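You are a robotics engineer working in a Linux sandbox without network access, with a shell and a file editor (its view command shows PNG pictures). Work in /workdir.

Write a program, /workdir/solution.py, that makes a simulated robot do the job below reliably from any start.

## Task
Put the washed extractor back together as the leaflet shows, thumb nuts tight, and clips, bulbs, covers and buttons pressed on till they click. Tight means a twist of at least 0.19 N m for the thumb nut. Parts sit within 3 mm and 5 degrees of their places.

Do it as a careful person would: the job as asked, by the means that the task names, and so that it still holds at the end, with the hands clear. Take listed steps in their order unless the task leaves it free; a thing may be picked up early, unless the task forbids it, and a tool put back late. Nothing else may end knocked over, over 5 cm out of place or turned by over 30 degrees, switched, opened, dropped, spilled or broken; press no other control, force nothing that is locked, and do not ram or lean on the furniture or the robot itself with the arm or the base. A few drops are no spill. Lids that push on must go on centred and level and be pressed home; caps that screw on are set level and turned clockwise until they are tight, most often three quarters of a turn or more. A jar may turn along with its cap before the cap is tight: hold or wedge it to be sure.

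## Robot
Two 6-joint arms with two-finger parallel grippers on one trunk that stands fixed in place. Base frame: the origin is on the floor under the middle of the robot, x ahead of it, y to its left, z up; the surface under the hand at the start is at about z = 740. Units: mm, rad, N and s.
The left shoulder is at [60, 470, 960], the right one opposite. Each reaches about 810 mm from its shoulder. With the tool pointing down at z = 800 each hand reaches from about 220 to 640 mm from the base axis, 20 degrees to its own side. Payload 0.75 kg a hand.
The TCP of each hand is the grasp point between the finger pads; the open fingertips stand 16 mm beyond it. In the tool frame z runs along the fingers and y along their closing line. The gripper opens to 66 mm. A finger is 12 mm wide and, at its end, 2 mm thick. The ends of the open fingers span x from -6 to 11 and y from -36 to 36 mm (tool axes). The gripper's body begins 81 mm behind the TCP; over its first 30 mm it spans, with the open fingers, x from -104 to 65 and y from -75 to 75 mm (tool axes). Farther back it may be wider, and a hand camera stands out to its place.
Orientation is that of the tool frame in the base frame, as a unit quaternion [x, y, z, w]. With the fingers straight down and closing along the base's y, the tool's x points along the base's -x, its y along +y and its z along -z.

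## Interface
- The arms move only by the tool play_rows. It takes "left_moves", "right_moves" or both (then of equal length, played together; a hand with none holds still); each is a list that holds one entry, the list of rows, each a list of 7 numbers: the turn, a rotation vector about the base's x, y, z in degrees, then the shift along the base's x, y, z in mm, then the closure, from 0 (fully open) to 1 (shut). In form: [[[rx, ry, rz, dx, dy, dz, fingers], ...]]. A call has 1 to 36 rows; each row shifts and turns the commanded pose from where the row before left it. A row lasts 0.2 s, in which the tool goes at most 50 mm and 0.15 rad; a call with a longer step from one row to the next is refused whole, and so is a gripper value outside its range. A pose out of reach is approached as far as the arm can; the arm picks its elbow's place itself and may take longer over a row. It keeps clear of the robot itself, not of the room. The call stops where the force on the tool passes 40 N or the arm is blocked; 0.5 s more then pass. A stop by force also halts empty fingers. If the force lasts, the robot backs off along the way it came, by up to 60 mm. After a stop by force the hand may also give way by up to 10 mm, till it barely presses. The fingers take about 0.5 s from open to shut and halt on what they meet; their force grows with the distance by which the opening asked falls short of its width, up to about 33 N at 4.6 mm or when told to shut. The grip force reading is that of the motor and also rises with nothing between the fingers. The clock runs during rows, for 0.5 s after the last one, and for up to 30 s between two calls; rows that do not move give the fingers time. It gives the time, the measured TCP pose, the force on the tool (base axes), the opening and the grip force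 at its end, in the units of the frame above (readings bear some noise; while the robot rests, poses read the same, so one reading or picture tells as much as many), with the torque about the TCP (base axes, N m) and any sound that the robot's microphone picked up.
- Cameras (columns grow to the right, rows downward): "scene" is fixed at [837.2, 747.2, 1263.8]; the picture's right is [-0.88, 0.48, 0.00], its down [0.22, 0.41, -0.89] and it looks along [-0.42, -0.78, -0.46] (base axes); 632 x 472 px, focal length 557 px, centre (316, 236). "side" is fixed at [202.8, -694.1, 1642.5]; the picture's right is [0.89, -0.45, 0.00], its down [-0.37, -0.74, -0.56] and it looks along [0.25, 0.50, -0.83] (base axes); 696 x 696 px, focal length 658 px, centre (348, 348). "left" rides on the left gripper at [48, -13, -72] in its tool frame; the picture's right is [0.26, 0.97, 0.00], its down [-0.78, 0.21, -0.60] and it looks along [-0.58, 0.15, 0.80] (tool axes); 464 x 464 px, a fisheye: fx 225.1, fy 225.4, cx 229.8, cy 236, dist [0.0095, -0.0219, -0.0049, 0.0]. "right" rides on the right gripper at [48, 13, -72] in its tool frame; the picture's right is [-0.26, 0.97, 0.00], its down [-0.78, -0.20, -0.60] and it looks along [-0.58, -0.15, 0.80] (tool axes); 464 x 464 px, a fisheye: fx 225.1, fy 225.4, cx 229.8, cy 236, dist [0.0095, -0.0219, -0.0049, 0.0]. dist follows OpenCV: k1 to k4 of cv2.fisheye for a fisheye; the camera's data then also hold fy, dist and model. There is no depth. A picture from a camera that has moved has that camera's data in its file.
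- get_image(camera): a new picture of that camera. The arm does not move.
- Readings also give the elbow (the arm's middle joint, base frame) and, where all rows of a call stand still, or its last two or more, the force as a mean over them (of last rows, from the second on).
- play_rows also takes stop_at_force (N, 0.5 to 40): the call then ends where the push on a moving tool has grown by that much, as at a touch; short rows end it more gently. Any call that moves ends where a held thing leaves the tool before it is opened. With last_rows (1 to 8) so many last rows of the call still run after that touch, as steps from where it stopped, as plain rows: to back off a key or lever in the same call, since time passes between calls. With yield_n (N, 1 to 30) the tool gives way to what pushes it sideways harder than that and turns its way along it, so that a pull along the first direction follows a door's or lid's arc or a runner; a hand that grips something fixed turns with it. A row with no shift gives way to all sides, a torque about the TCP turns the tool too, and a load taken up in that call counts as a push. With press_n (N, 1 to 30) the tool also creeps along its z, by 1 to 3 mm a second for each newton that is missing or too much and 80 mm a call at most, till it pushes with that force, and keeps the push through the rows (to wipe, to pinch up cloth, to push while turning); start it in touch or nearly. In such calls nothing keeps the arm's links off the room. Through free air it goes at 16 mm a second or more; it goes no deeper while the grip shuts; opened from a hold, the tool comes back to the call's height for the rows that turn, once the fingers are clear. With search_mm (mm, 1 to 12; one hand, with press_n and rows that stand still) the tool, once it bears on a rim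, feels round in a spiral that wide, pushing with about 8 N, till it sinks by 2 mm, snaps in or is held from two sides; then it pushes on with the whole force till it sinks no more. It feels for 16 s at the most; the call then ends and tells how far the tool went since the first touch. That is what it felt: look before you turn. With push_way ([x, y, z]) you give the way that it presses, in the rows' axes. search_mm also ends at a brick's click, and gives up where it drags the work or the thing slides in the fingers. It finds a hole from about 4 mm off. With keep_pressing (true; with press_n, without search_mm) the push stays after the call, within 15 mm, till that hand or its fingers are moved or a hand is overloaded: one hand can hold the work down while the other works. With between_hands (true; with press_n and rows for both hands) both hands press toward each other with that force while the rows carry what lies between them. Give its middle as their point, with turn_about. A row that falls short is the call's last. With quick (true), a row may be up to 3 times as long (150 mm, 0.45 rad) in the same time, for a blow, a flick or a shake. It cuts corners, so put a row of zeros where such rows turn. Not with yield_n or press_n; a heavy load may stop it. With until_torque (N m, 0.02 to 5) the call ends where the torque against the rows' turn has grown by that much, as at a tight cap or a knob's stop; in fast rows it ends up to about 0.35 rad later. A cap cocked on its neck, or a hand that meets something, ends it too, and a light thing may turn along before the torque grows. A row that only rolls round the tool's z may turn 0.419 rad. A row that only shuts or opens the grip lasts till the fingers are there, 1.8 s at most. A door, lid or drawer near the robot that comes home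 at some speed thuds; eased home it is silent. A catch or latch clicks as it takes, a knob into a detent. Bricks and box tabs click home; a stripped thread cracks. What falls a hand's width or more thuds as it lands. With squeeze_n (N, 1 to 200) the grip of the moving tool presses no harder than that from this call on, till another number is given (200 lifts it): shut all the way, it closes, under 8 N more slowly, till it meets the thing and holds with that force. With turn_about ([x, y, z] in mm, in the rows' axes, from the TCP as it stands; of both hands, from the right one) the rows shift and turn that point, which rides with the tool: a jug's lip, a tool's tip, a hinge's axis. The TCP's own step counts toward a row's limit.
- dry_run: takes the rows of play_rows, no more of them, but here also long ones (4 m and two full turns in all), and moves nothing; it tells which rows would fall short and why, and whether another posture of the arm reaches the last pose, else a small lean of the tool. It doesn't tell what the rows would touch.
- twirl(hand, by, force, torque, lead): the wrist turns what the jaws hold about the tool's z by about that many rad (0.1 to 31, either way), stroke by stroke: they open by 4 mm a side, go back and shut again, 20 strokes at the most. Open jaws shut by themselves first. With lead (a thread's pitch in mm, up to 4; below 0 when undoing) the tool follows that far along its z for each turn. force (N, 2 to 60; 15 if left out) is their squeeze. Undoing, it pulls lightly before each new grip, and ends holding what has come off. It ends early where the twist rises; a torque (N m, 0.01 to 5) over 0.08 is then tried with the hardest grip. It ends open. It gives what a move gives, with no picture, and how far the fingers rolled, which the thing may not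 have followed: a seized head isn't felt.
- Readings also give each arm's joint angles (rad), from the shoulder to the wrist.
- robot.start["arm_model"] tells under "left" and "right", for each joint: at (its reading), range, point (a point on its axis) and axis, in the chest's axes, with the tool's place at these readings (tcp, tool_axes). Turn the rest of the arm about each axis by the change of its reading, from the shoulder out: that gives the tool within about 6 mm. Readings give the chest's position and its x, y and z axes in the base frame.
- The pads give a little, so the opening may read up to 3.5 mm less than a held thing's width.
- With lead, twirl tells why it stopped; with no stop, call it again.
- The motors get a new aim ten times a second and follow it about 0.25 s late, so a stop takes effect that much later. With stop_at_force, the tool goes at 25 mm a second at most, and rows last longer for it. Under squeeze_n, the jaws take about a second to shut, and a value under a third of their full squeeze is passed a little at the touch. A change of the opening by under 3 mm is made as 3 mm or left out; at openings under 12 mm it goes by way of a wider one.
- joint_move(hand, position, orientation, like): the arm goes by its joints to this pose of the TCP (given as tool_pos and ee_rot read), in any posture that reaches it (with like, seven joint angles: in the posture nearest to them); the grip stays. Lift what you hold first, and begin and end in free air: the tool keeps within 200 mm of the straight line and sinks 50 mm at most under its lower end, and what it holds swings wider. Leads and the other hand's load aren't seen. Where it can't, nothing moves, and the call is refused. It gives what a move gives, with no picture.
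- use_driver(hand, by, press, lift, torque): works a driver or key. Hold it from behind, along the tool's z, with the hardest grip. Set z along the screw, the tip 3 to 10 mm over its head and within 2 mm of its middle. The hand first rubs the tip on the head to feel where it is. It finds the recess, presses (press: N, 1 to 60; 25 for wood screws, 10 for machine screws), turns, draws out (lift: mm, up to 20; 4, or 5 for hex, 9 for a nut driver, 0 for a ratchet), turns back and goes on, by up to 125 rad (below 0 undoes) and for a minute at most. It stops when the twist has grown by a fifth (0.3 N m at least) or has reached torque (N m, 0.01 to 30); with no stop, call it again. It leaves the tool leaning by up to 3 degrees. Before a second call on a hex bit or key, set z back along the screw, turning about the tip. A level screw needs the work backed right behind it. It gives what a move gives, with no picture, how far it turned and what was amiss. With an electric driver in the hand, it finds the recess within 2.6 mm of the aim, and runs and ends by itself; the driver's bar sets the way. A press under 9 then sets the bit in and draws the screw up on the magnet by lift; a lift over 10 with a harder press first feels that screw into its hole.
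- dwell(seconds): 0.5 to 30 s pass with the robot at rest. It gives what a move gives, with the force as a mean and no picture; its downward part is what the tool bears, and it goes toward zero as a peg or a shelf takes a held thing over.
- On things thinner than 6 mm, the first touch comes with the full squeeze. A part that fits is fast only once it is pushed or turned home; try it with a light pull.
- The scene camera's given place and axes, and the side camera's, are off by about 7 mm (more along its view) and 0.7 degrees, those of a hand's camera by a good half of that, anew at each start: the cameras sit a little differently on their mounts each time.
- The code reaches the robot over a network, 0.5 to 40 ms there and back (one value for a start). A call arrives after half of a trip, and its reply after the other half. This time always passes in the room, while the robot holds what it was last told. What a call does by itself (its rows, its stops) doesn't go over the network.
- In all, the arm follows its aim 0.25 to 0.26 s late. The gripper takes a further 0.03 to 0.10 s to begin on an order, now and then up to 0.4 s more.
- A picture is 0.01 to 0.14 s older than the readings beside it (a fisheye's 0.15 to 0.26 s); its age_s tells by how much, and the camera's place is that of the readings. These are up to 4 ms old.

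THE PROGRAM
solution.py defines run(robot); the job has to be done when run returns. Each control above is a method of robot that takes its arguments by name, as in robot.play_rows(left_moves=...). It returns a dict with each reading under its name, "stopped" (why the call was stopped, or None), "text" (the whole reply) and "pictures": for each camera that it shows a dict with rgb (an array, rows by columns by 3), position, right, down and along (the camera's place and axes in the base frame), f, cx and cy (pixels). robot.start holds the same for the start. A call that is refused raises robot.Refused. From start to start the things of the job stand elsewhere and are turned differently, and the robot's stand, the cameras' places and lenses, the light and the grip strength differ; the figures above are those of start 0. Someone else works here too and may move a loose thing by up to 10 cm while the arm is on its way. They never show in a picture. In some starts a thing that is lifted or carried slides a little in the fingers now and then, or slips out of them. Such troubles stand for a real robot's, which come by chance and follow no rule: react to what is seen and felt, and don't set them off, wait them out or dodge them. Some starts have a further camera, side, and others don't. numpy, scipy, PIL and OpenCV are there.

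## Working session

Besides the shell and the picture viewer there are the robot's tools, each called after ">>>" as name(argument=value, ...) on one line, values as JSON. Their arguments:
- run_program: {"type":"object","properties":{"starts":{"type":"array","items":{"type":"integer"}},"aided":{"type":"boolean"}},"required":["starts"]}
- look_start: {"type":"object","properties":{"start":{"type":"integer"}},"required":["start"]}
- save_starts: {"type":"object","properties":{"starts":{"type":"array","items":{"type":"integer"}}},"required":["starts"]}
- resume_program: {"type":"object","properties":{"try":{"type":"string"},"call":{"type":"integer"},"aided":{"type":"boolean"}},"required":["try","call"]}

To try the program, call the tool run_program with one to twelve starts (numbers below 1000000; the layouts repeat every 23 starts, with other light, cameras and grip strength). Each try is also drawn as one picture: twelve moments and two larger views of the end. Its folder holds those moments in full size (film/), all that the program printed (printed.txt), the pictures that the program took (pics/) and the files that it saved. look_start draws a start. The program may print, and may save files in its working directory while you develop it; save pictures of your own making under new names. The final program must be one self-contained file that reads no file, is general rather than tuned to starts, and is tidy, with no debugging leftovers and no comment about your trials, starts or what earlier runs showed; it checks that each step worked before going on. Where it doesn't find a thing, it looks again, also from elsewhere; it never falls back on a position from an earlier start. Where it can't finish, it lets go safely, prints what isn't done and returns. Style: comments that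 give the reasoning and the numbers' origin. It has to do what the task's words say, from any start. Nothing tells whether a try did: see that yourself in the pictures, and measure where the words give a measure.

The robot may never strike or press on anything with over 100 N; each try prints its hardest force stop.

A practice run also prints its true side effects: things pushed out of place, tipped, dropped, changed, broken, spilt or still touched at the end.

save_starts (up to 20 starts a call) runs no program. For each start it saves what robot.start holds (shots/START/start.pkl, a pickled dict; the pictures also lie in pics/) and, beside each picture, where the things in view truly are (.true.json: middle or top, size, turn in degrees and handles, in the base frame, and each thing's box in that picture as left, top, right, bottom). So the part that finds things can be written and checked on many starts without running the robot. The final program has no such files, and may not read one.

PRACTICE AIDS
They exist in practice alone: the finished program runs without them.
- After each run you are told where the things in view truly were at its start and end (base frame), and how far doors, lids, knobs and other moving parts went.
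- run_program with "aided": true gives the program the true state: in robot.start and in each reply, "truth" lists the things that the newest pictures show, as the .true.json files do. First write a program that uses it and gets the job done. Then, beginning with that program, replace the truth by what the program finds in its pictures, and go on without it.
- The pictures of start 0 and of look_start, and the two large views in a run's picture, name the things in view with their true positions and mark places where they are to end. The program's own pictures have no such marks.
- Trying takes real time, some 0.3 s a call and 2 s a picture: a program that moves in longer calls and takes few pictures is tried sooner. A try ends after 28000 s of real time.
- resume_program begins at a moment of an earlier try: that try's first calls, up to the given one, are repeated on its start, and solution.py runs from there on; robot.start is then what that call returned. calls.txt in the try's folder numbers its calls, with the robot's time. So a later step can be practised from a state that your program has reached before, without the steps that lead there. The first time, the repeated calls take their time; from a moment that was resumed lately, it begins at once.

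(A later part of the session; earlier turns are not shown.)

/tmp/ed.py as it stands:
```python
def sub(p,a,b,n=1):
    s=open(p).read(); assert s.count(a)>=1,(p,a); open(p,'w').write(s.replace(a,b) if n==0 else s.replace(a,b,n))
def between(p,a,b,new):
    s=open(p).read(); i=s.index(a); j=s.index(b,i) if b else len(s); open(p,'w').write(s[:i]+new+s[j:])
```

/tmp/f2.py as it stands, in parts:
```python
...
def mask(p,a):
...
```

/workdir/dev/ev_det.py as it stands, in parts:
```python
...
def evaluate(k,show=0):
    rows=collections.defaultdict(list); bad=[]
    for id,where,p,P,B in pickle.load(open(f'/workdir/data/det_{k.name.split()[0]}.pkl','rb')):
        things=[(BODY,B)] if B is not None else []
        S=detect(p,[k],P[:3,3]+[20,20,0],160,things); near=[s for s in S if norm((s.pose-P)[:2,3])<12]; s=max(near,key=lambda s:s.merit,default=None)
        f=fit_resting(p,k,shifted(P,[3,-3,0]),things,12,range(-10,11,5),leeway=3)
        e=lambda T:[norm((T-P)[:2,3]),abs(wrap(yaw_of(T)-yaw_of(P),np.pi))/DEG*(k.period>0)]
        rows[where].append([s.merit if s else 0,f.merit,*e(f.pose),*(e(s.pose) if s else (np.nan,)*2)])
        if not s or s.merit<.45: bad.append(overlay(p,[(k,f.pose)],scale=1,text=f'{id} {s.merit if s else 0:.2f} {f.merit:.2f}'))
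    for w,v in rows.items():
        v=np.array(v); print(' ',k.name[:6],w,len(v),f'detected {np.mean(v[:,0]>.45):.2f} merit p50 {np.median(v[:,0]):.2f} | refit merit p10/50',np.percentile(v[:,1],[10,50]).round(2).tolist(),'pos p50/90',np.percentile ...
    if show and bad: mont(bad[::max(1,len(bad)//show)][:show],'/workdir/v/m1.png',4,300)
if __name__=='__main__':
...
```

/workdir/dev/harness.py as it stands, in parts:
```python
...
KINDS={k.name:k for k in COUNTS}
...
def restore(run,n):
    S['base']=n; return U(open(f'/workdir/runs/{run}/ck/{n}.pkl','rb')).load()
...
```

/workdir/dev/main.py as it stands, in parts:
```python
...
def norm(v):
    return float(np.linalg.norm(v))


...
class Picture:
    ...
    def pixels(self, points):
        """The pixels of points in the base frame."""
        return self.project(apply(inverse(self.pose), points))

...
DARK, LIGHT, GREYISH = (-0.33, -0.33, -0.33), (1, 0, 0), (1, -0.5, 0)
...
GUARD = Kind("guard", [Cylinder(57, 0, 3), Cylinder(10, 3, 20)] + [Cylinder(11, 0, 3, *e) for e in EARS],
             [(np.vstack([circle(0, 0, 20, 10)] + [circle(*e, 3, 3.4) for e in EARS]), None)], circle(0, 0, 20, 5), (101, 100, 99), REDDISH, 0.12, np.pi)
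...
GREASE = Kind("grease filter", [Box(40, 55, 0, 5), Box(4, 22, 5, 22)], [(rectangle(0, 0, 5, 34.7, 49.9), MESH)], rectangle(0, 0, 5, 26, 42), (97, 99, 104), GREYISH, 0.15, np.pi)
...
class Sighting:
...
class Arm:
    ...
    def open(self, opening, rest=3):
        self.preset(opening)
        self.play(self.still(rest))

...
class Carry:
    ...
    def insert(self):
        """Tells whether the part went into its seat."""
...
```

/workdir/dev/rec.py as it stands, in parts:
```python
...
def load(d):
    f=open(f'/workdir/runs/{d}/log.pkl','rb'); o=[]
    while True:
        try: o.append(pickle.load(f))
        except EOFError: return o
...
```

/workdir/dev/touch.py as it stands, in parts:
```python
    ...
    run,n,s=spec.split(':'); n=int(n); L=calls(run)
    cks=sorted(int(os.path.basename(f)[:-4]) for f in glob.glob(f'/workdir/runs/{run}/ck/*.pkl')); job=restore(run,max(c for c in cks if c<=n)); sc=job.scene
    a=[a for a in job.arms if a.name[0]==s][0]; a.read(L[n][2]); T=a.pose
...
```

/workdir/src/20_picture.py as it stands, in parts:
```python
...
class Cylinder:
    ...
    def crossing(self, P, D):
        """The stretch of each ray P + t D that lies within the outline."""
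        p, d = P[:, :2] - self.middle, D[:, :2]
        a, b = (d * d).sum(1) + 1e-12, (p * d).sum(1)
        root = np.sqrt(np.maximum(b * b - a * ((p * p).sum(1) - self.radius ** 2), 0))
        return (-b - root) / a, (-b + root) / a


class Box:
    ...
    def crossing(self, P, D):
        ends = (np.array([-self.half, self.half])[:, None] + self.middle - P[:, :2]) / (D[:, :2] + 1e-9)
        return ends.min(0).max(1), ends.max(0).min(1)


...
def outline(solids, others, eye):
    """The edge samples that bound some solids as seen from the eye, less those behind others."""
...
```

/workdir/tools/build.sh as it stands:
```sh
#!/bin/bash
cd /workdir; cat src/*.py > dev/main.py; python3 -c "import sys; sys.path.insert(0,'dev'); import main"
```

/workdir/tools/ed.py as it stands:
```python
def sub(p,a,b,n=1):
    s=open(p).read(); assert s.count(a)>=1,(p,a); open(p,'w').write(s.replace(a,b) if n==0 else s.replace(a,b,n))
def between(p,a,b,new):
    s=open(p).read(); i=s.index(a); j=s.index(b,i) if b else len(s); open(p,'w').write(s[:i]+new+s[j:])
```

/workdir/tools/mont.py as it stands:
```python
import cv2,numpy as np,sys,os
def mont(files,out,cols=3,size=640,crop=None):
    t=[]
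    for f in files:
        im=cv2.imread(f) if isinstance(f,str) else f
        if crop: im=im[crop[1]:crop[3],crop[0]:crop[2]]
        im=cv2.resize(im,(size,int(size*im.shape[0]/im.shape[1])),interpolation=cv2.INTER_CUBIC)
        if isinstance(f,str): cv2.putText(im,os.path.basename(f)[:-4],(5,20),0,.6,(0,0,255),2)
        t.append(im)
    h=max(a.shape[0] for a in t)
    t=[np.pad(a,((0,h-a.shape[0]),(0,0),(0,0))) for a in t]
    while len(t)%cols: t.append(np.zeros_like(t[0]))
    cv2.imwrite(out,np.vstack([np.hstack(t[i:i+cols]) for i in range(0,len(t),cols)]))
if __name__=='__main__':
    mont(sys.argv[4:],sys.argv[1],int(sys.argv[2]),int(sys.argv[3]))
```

```bash
cd /workdir && cat dev/dropexp.py src/65_scene.py && grep -n "HOLES\|FITTINGS\|^TRAY\|^STAND\|^LEAFLET" src/60_survey.py src/10_geometry.py; grep -n "^def \|^class \|    def " src/10_geometry.py
```

```text
from harness import *
def run(robot):
    robot=wrap_robot(robot); job=Job(robot); job.look_round(); sc=job.scene; rng=np.random.default_rng(int(abs(sc.body[0,3])*1000)); out=[]
    save(job,'start')
    order=[NUT,IMPELLER,GUARD,NUT,CHARCOAL,GREASE,NUT,CHARCOAL,GREASE,BUTTONS['red'],CUP,CLIP]
    done=[]
    for kind in order:
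        try:
            seats=[s for st in STEPS for s in st if s.kind is kind]; seat=seats[rng.integers(len(seats))]
            parts=[p for p in sc.loose if p.kind is kind and p not in done]
            if not parts: continue
            part=parts[0]; done.append(part)
            for k in range(3):
                try:
                    move=Planner(sc,job.arms,part,seat).move
                    if not move: break
                    c=Carry(job,part,move); c.pick(); break
                except Setback: move=None
                if part not in sc.loose: break
            if not move: continue
            arm=c.arm; pts=np.vstack([hand_cloud(30)[0],apply(c.hold,kind.rims[::3,:3])])
            path=route(arm,raised(move.place.tool,40),pts,sc.obstacles(part)); k=int(rng.integers(1,len(path)))
            play=arm.play
            def play2(rows,**kw):
                for i in range(k,len(rows)): rows[i]=rows[i][:6]+[max(0,1-(move.pick.width+14)/66)]
                return play(rows[:k+3],**kw)
            arm.play=play2; arm.follow(path[:30]); del arm.play
            arm.preset(66); arm.slack=np.zeros(6); place=apply(arm.pose,PAD); robot.dwell(seconds=2)
            before=[t for t in robot.truth or []]
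            p1=job.look_down(np.array([*place[:2],TABLE+170]))
            known=[apply(p.pose,(0,0,p.kind.height/2)) for p in sc.loose if p is not part and p.kind is kind]
            name=kind.name.split()[0 if 'filter' in kind.name else -1]
            tr=[t for t in robot.truth or [] if name in t['name'] and all(norm(np.array(t['centre'])-m)>12 for m in known)]
            tr=sorted(tr,key=lambda t:norm(np.array(t['centre'][:2])-place[:2]))
            sc.loose.remove(part); rec=dict(kind=kind.name,place=place,first=p1,views=[],truth=tr[0] if tr else None,k=k,n=len(path),parts=[(q.kind.name,q.pose) for q in sc.loose],tilt=tilt_of(move.pick.tool))
            log('DROP',kind.name,k,len(path),place.round(),tr[:1] and {x:tr[0][x] for x in ('centre','tilt')})
            mid=np.array(tr[0]['centre']) if tr else np.array([*place[:2],750.])
            if mid[2]>700:
                a=min(job.arms,key=lambda a:norm(mid-a.kin.shoulder)); b=a.kin.bearing(mid)
                for side in (-1,1):
                    spot=mid*[1,1,0]+rng.normal(0,6,3)+side*40*toward(b+np.pi/2)-20*toward(b); spot[2]=max(mid[2]+(90 if kind.radius>40 else 60),TABLE+(125 if distance(BODY,apply(inverse(sc.body),[mid]))[0]<130 else 75))
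                    rec['views'].append(job.look_down(spot,a))
                t2=[t for t in robot.truth or [] if name in t['name'] and norm(np.array(t['centre'])-mid)<(40 if tr else 150)]
                rec['truth']=t2[0] if t2 else rec['truth']
                if rec['truth']:
                    t=rec['truth']; ghost=Sighting(kind,pose(rot_z(t['yaw']*DEG),np.array(t['centre'])-kind.height/2*UP),1); sc.loose.append(ghost); done.append(ghost)
            for p in [p1]+rec['views']:
                for key in ('logs','texture'): p.__dict__.pop(key,None)
            out.append(rec); pickle.dump(out,open('drops.pkl','wb'))
        except Exception: log('FAILED',traceback.format_exc())
# ----------------------------------------------------------------------------------------------
# What stands where
# ----------------------------------------------------------------------------------------------

LEAFLET = [Box(40, 200, 0, 308, x=40)]  # leaning back by 26 degrees, with its prop behind it
TRAY = Box(173, 118, 0, 14, corner=10)
TRAY_HOLLOW = Box(170, 115, 0, 99, corner=7)
STAND = [Cylinder(14, 0, 9)]  # each tray has one, fixed near the rim that faces the body
HOLES = [Cylinder(54.4, -36, 99, *FAN), Box(31.8, 18.9, -18, 99, *POCKET)] + [Box(36, 57, -33, 99, *well) for well in WELLS]
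FITTINGS = ([Cylinder(3, 0, 14, *p) for p in STUDS] + [Cylinder(3, 0, 11, *p) for p in (*PEGS, *DISCS.values())]
            + [Cylinder(r, 0, h, *p) for p in SOCKETS for r, h in ((10.5, 9), (17.5, 4))])


def find_leaflet(pictures, body):
    """Its foot is a light line against its own shadow, some way behind the body."""
    x, y, yaw = (a.reshape(-1, 1, 1) for a in np.meshgrid(np.arange(150, 330, 4), np.arange(-80, 81, 40), np.arange(-24, 25, 2) * DEG))
    back = np.concatenate([np.cos(yaw), np.sin(yaw), 0 * yaw], 2)
    foot = np.concatenate([body[0, 3] + x, body[1, 3] + y, TABLE + 0 * x], 2)
    P = (foot + np.linspace(-195, 195, 14)[:, None] * np.cross(UP, back)).reshape(-1, 3)
    step, total, count = 4 * np.repeat(back[:, 0], 14, 0), np.zeros(len(P)), np.zeros(len(P))
    for picture in pictures:
        if norm(picture.pose[:2, 3] - body[:2, 3]) < 250:
            pale, shown = np.log(picture.pale() + 15), picture.sees(P, [(BODY, body)])
            behind, before = (picture.sample(pale, picture.pixels(P + s * step)) for s in (1, -1))
            total, count = total + shown * np.clip(behind - before, -0.2, 0.2), count + shown
    best = (total / (count + 1)).reshape(-1, 14).sum(1).argmax()
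    return pose(rot_z(yaw[best, 0, 0]) @ rot_y(26 * DEG), foot[best, 0])


def fit_tray(pictures, guess, things):
    """The mean of its poses in the pictures taken over it, each weighed by what it tells."""
    information, pull = np.eye(6), np.zeros(6)
    for picture in pictures:
        if norm(picture.pose[:2, 3] - guess[:2, 3]) < 250:
            E = outline([TRAY], [], apply(inverse(guess), picture.pose[:3, 3]))
            edges = [(E[picture.unhidden(apply(guess, E[:, :3]), things)], TEAL)]
            fit = Fit(picture, guess, lambda T: edges, (12, 8, 5, 3, 2), guess, [10, 10, 1.5, 0.3 * DEG, 0.3 * DEG, 3 * DEG])
            if fit.support > 0.6:
                information, pull = information + fit.information, pull + fit.information @ gap(guess, fit.pose)
    return guess @ small(np.linalg.solve(information, pull) * [1, 1, 0, 0, 0, 1])


class Ground:
    """The table seen from above, each spot from the picture that shows it best: the trays, the
    small stands on them, and where it is flat."""
    STEP = 4.0

    def __init__(self, pictures, things):
        self.grid = level_grid((180, -760), (860, 760), TABLE + TRAY_FLOOR, self.STEP)
        P = self.grid.reshape(-1, 3)
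        blur, colour = np.full(len(P), np.inf), np.zeros((len(P), 3), np.float32)
        for picture in pictures:
            d = picture.pose[:3, 3] - P
            own = (d * d).sum(1) / d[:, 2]
            better = np.flatnonzero(own < blur)
            better = better[picture.sees(P[better], things)]
            blur[better], colour[better] = own[better], picture.sample(picture.raw, picture.pixels(P[better])) / picture.cast
        red, green, blue = cv2.split(cv2.blur(colour.reshape(self.grid.shape), (2, 2)) + 1)
        teal = (green > 1.11 * red) & (np.abs(blue / green - 1.03) < 0.1) & (green > 60)
        grey = (np.abs(red / green - 1) < 0.06) & (np.abs(blue / green - 1) < 0.09) & (green > 60)
        self.trays = []
        for border in cv2.findContours(cv2.morphologyEx(teal.astype(np.uint8), cv2.MORPH_OPEN, np.ones((2, 2))), cv2.RETR_EXTERNAL, cv2.CHAIN_APPROX_SIMPLE)[0]:
            middle, size, turn = cv2.minAreaRect(border)
            if np.all(np.abs(np.sort(size)[::-1] * self.STEP / 2 - TRAY.half) < 30):
                guess = pose(rot_z((turn + 90 * (size[0] < size[1])) * DEG), [*(P[0, :2] + np.array(middle) * self.STEP), TABLE])
                self.trays.append(fit_tray(pictures, guess, things))
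        corners = np.vstack([apply(T, TRAY.rim(0)[:, :3]) for T in self.trays] or [P])
        covered = (grey | teal)[np.abs(self.grid[:, 0, 1]) < 450].mean(0) > 0.5
        # The room's floor can be grey too, but the trays stand at most 35 mm from the table's edge.
        self.front = max(self.grid[0, np.argmax(covered), 0], corners[:, 0].min() - 35)
        on_table = (P[:, 0] > self.front + 10) & (P[:, 1] > corners[:, 1].min()) & (P[:, 1] < corners[:, 1].max())
        floor = np.where(grey.ravel() & on_table, TABLE, np.nan)
        for T in self.trays:
            off = TRAY.beside(apply(inverse(T), P))
            floor[off < 8] = np.nan
            floor[off < -8] = TABLE + TRAY_FLOOR
        self.floor = floor.reshape(teal.shape)
        self.stands = [apply(T, (-49 * np.sign(T[0, 0]), -88 * np.sign(T[0, 0] * T[1, 3]), TRAY_FLOOR)) for T in self.trays]

    def floor_at(self, P):
        column, row = np.round((P[:, :2] - self.grid[0, 0, :2]) / self.STEP).astype(int).T
        return self.floor[row.clip(0, self.floor.shape[0] - 1), column.clip(0, self.floor.shape[1] - 1)]


def look_at_all(picture, kinds, things):
    """Sightings in the middle of a picture, their merits lowered where they are far or seen aslant."""
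    eye, ray = picture.pose[:3, 3], picture.pose[:3, :3] @ picture.ray((232, 140))
    sightings = detect(picture, kinds, eye + ray * (TABLE - eye[2]) / min(ray[2], -0.6), 260, things)
    for sighting in sightings:
        d = eye - sighting.middle
        sighting.merit *= min(1, 300 / norm(d)) * min(1, 1.2 * d[2] / norm(d))
    return sightings


def overlap(a, b):
    """Whether two sightings claim the same room."""
    big, little = sorted((a, b), key=lambda s: -s.kind.radius)
    inner = apply(inverse(big.pose), little.middle[None])
    return distance(big.kind.solids[:1], inner * [1, 1, 0] + big.kind.solids[0].high * UP)[0] < 0.6 * little.kind.radius


def pool(sightings, wanted, known=()):
    """The likeliest parts, so many of each kind. A sighting gains by others that agree with it."""
    def worth(sighting):
        same = sorted((s.merit for s in sightings if s.kind is sighting.kind and norm(s.middle - sighting.middle) < 7), reverse=True)
        return sighting.merit + 0.15 * sum(same[:3]) + 0.15 * (sighting.kind.radius > 40)

    found = []
    for sighting in sorted((s for s in sightings if s.merit > 0.4), key=worth, reverse=True):
        if sum(s.kind is sighting.kind for s in found) < wanted.get(sighting.kind, 0) and not any(overlap(sighting, s) for s in (*found, *known)):
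            found.append(sighting)
    return found


19:def rot_x(a):
24:def rot_y(a):
29:def rot_z(a):
34:def to_rotvec(R):
38:def from_rotvec(v):
42:def pose(R=None, p=(0, 0, 0)):
50:def inverse(T):
54:def apply(T, points):
58:def shifted(T, d):
62:def raised(T, height):
66:def turned(T, R, about):
71:def small(x):
76:def gap(A, B):
82:def norm(v):
86:def wrap(a, period=2 * np.pi):
90:def yaw_of(T):
94:def lean_of(T):
98:def tool_axes(heading, tilt):
103:def toward(heading):
107:def heading_of(T):
111:class Kinematics:
114:    def __init__(self, model, chest):
126:    def links(self, q):
139:    def forward(self, q):
142:    def jacobian(self, q, point):
146:    def wrist(self, T):
149:    def bearing(self, p):
152:    def solve(self, T):
165:    def reach_left(self, T):
171:    def spare(self, T):
177:    def straight(self, A, B, step=25.0):
183:    def swing(self, A, B):
```

```bash
cd /workdir && cat > dev/drops.py <<'E'
from harness import *
from mont_ import mont
def cases():
    out=[]
    for f in sorted(glob.glob('/workdir/runs/020_*/drops.pkl')):
        run=f.split('/')[-2]; n=min(int(os.path.basename(c)[:-4]) for c in glob.glob(f'/workdir/runs/{run}/ck/*.pkl'))
        for i,r in enumerate(pickle.load(open(f,'rb'))):
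            job=restore(run,n); sc=job.scene; sc.loose=[Sighting(KINDS[k],T,1) for k,T in r['parts']]
            r.update(job=job,scene=sc,kind=KINDS[r['kind']],id=f'{run[9:]}.{i}'); out.append(r)
    return out
def crop(p,mid,half=75):
    u=p.pixels(np.array([mid]))[0].round().astype(int); im=np.pad(p.raw[...,::-1],((half,half),(half,half),(0,0)))
    u=u.clip(0,463); return im[u[1]:u[1]+2*half,u[0]:u[0]+2*half].copy()
if __name__=='__main__':
    C=cases(); ims=[]
    for r in C:
        t=r['truth']
        if t and r['views'] and (t['tilt']>3 or t['centre'][2]-r['kind'].height/2>748):
            im=cv2.resize(crop(r['views'][0],t['centre'],110 if r['kind'].radius>40 else 70),(230,230),interpolation=cv2.INTER_CUBIC)
            cv2.putText(im,f"{r['id']} {r['kind'].name[:6]} t{t['tilt']:.0f} z{t['centre'][2]:.0f}",(2,14),0,.45,(0,0,255),1); ims.append(im)
    print(len(C),len(ims)); print(C[0]['truth']); mont(ims,'/workdir/v/m1.png',8,230)
E
cp tools/mont.py dev/mont_.py; cd dev && python3 drops.py
```

```text
87 51
{'name': 'fan impeller', 'centre': [362.0, 446.0, 758.0], 'size': [100.0, 100.0, 28.0], 'yaw': 100.0, 'tilt': 0, 'foot_top_z': [744.0, 772.0]}
```

View /workdir/v/m1.png

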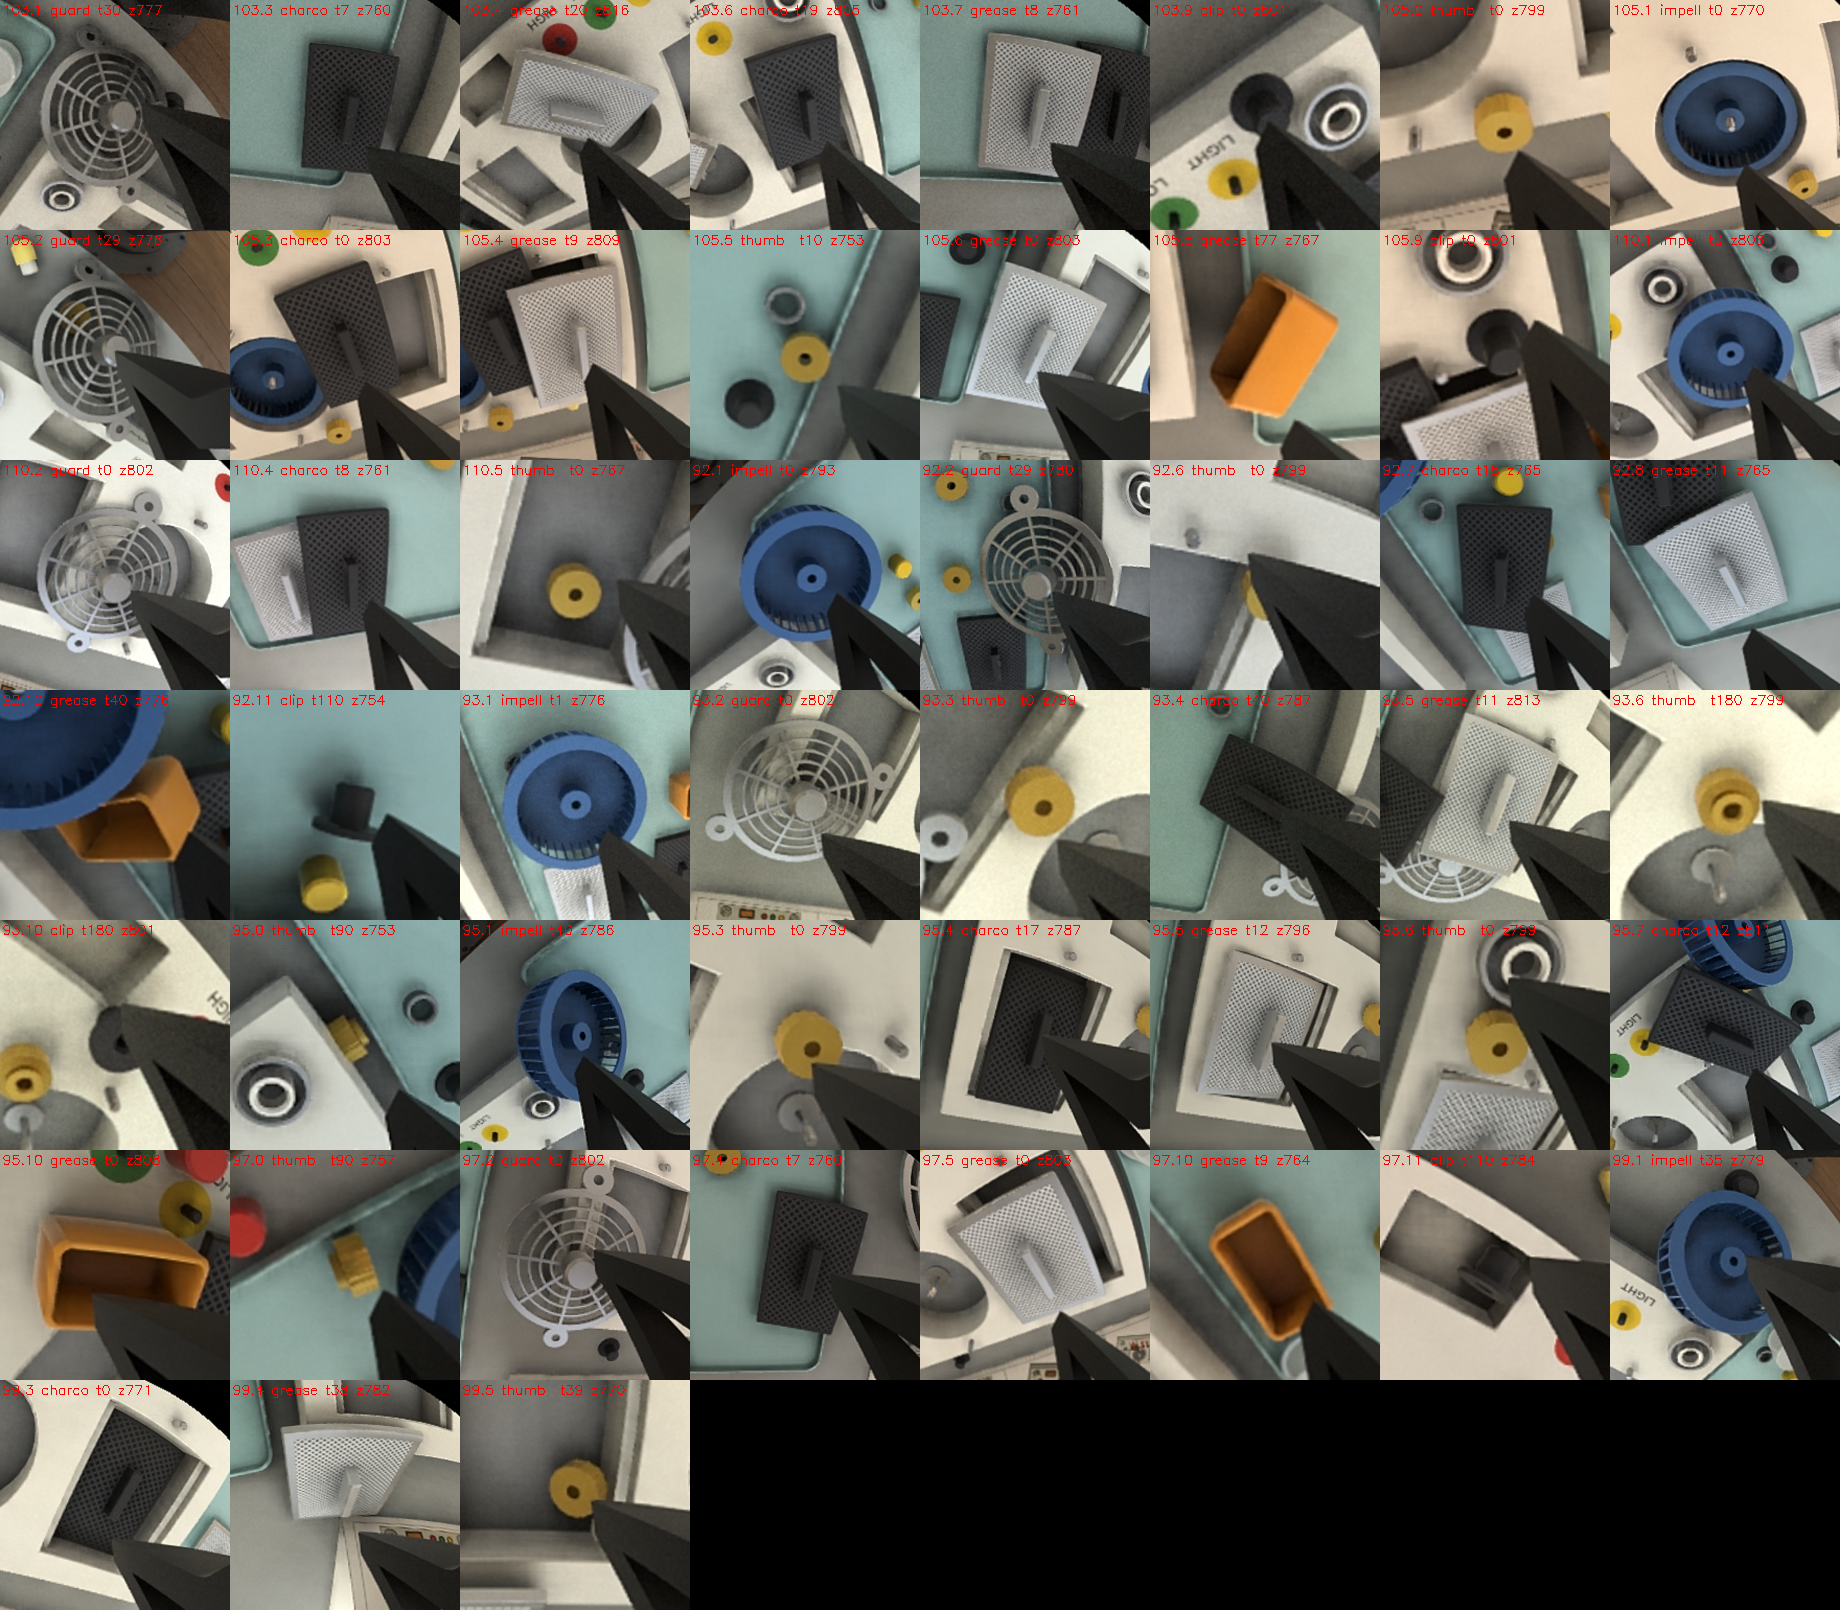

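```bash
cd /workdir && cp -r src src_bak_022 && python3 - <<'E'
import sys; sys.path.insert(0,'tools')
from ed import *
between('src/20_picture.py','def hidden(solids, P, eye):','def outline(','''def passage(solid, P, D):
    """Where each ray P + t D enters a solid and where it leaves it."""
    enter, leave = solid.crossing(P, D)
    ends = (np.array([[solid.low], [solid.high]]) - P[:, 2]) / (D[:, 2] + 1e-9)
    return np.maximum(enter, ends.min(0)), np.minimum(leave, ends.max(0))


def hidden(solids, P, eye):
    """Which points have more than a millimetre of solid between them and the eye."""
    D = eye - P
    length, out = np.linalg.norm(D, axis=1), np.zeros(len(P), bool)
    for solid in solids:
        enter, leave = passage(solid, P, D)
        out |= (np.minimum(leave, 1) - np.maximum(enter, 0)) * length > 1
    return out


''')
E
cat > /tmp/mask.py <<'E'
import sys; sys.path.insert(0,'/workdir/dev')
from drops import *
def resemblance(picture, kind):
    colour = np.exp(picture.logs) - 15
    colour = colour / picture.cast + 1e-3
    grey, shares = colour.mean(2), 300 * colour / colour.sum(2, keepdims=True)
    off = np.linalg.norm(shares - kind.colour, axis=2) / (7 + 0.2 * norm(kind.colour - 100))
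    if kind in (GUARD, GREASE):
        light = np.log(picture.raw.mean(2, dtype=np.float32) + 15)
        busy = cv2.medianBlur((255*np.abs(cv2.GaussianBlur(light,(0,0),0.6) - cv2.GaussianBlur(light, (0, 0), 2))*4).clip(0,255).astype(np.uint8), 9 if kind is GREASE else 15)/255/4
        return (busy / 0.012 - 2).clip(-1, 1)
    if kind.tone is DARK:
        return (2.5 * (2.0 - grey / picture.black)).clip(-1, 1)
    return (2 * (1.7 - off)).clip(-1, 1)
C=cases(); ims=[]
for r in C:
    t=r['truth']
    if t and r['views'] and r['kind'].name in sys.argv[1:] and (t['tilt']>3 or t['centre'][2]-r['kind'].height/2>748):
        p=r['first']; m=resemblance(p,r['kind'])*p.free; q=copy.copy(p); q.raw=np.dstack([((m+1)*127).astype(np.uint8)]*3)
        h=100 if r['kind'].radius>40 else 60
        ims+=[cv2.resize(crop(x,t['centre'],h),(180,180)) for x in (p,q)]
mont(ims[:60],'/workdir/v/m1.png',10,180)
E
bash tools/build.sh; python3 /tmp/mask.py guard "grease filter" "charcoal filter" clip
```

```text
(no output)
```

View /workdir/v/m1.png

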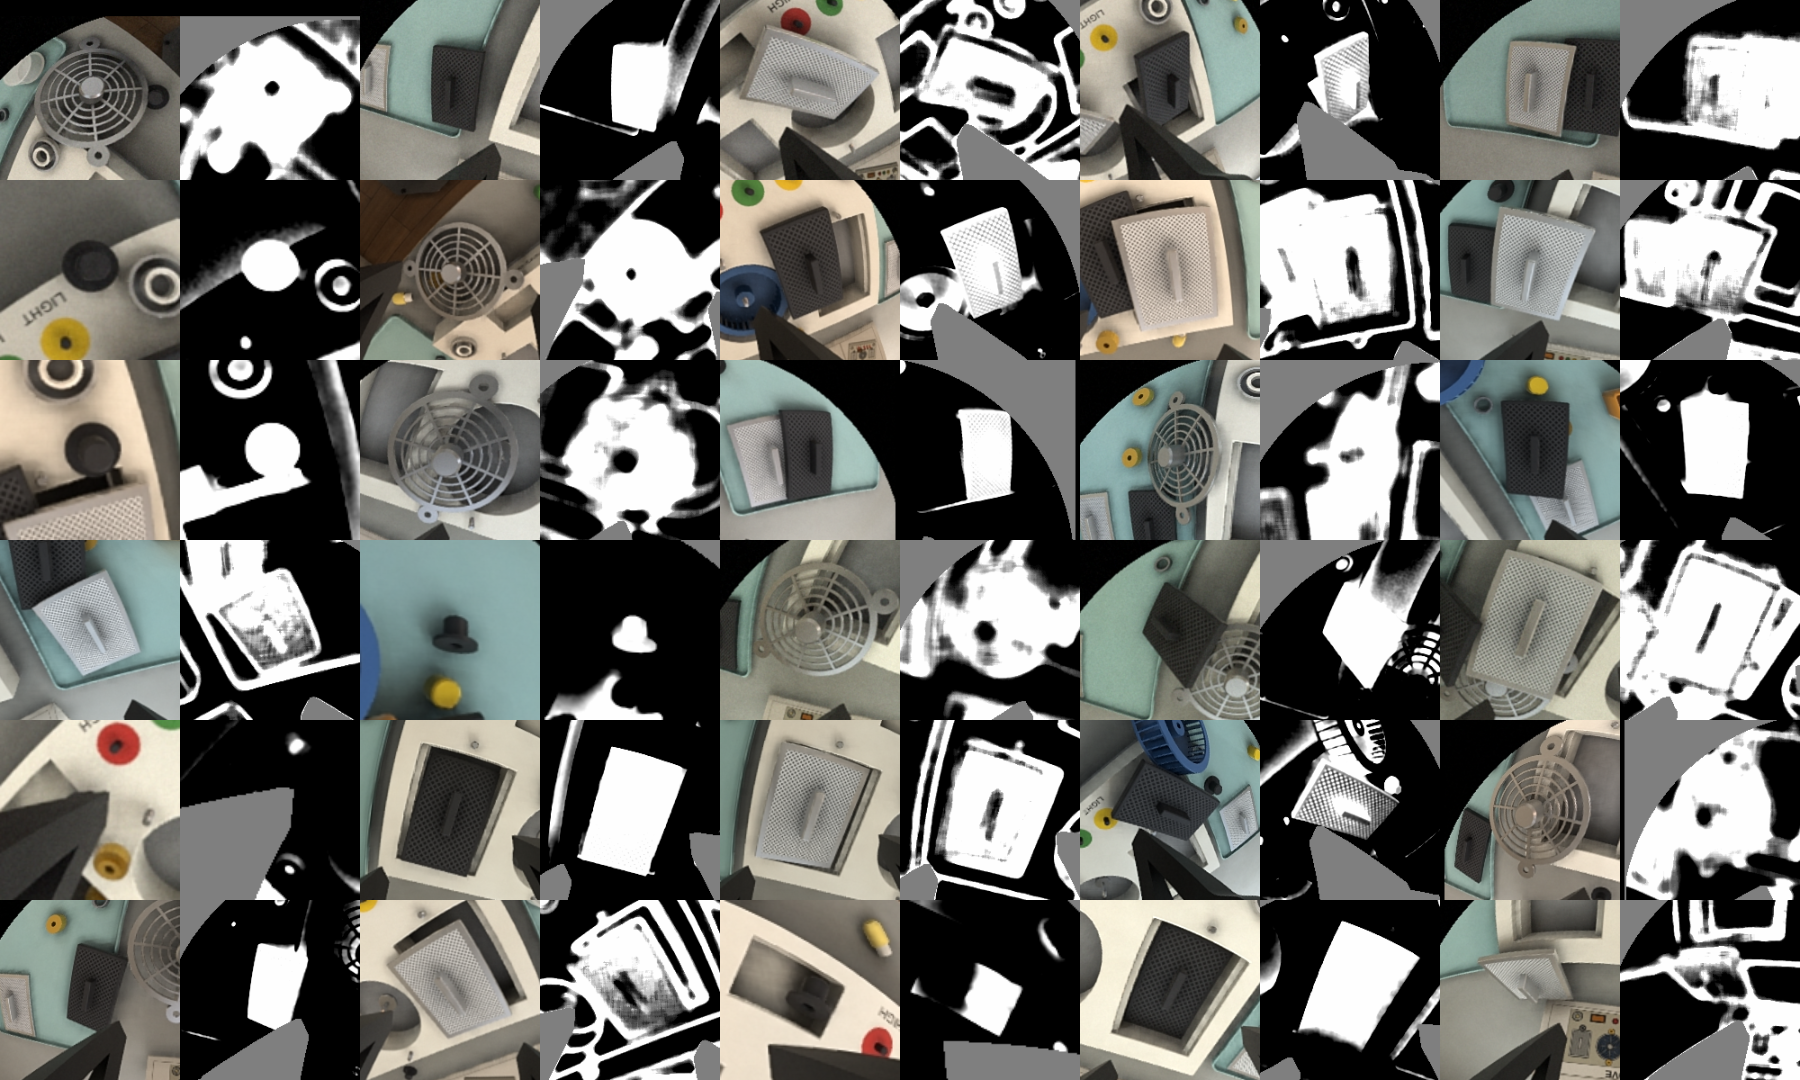

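```bash
cd /workdir && python3 - <<'E'
import sys; sys.path.insert(0,'tools')
from ed import *
between('/tmp/mask.py',"        light = np.log","    if kind.tone is DARK",'''        light = np.log(picture.raw.mean(2, dtype=np.float32) + 15)
        disc = lambda n: cv2.getStructuringElement(cv2.MORPH_ELLIPSE, (n, n))
        n = 7 if kind is GREASE else 13
        ripple = cv2.morphologyEx(light, cv2.MORPH_CLOSE, disc(n)) - cv2.morphologyEx(light, cv2.MORPH_OPEN, disc(n))
        ripple = cv2.morphologyEx(cv2.blur(ripple,(3,3)), cv2.MORPH_OPEN, disc(n + 4))
        return (np.log(ripple / (0.09 if kind is GREASE else 0.17) + 1e-6) * 3).clip(-1, 1)
''')
sub('/tmp/mask.py',"p=r['first']; m=","for p in (r['first'],r['views'][1]):\n         m=")
sub('/tmp/mask.py',"        h=100 if r['kind'].radius>40 else 60\n        ims+=","         h=120 if r['kind'].radius>40 else 60\n         ims+=")
sub('/tmp/mask.py',"ims[:60],'/workdir/v/m1.png',10,180","ims[:72],'/workdir/v/m1.png',12,150")
E
python3 /tmp/mask.py guard "grease filter"
```

```text
(no output)
```

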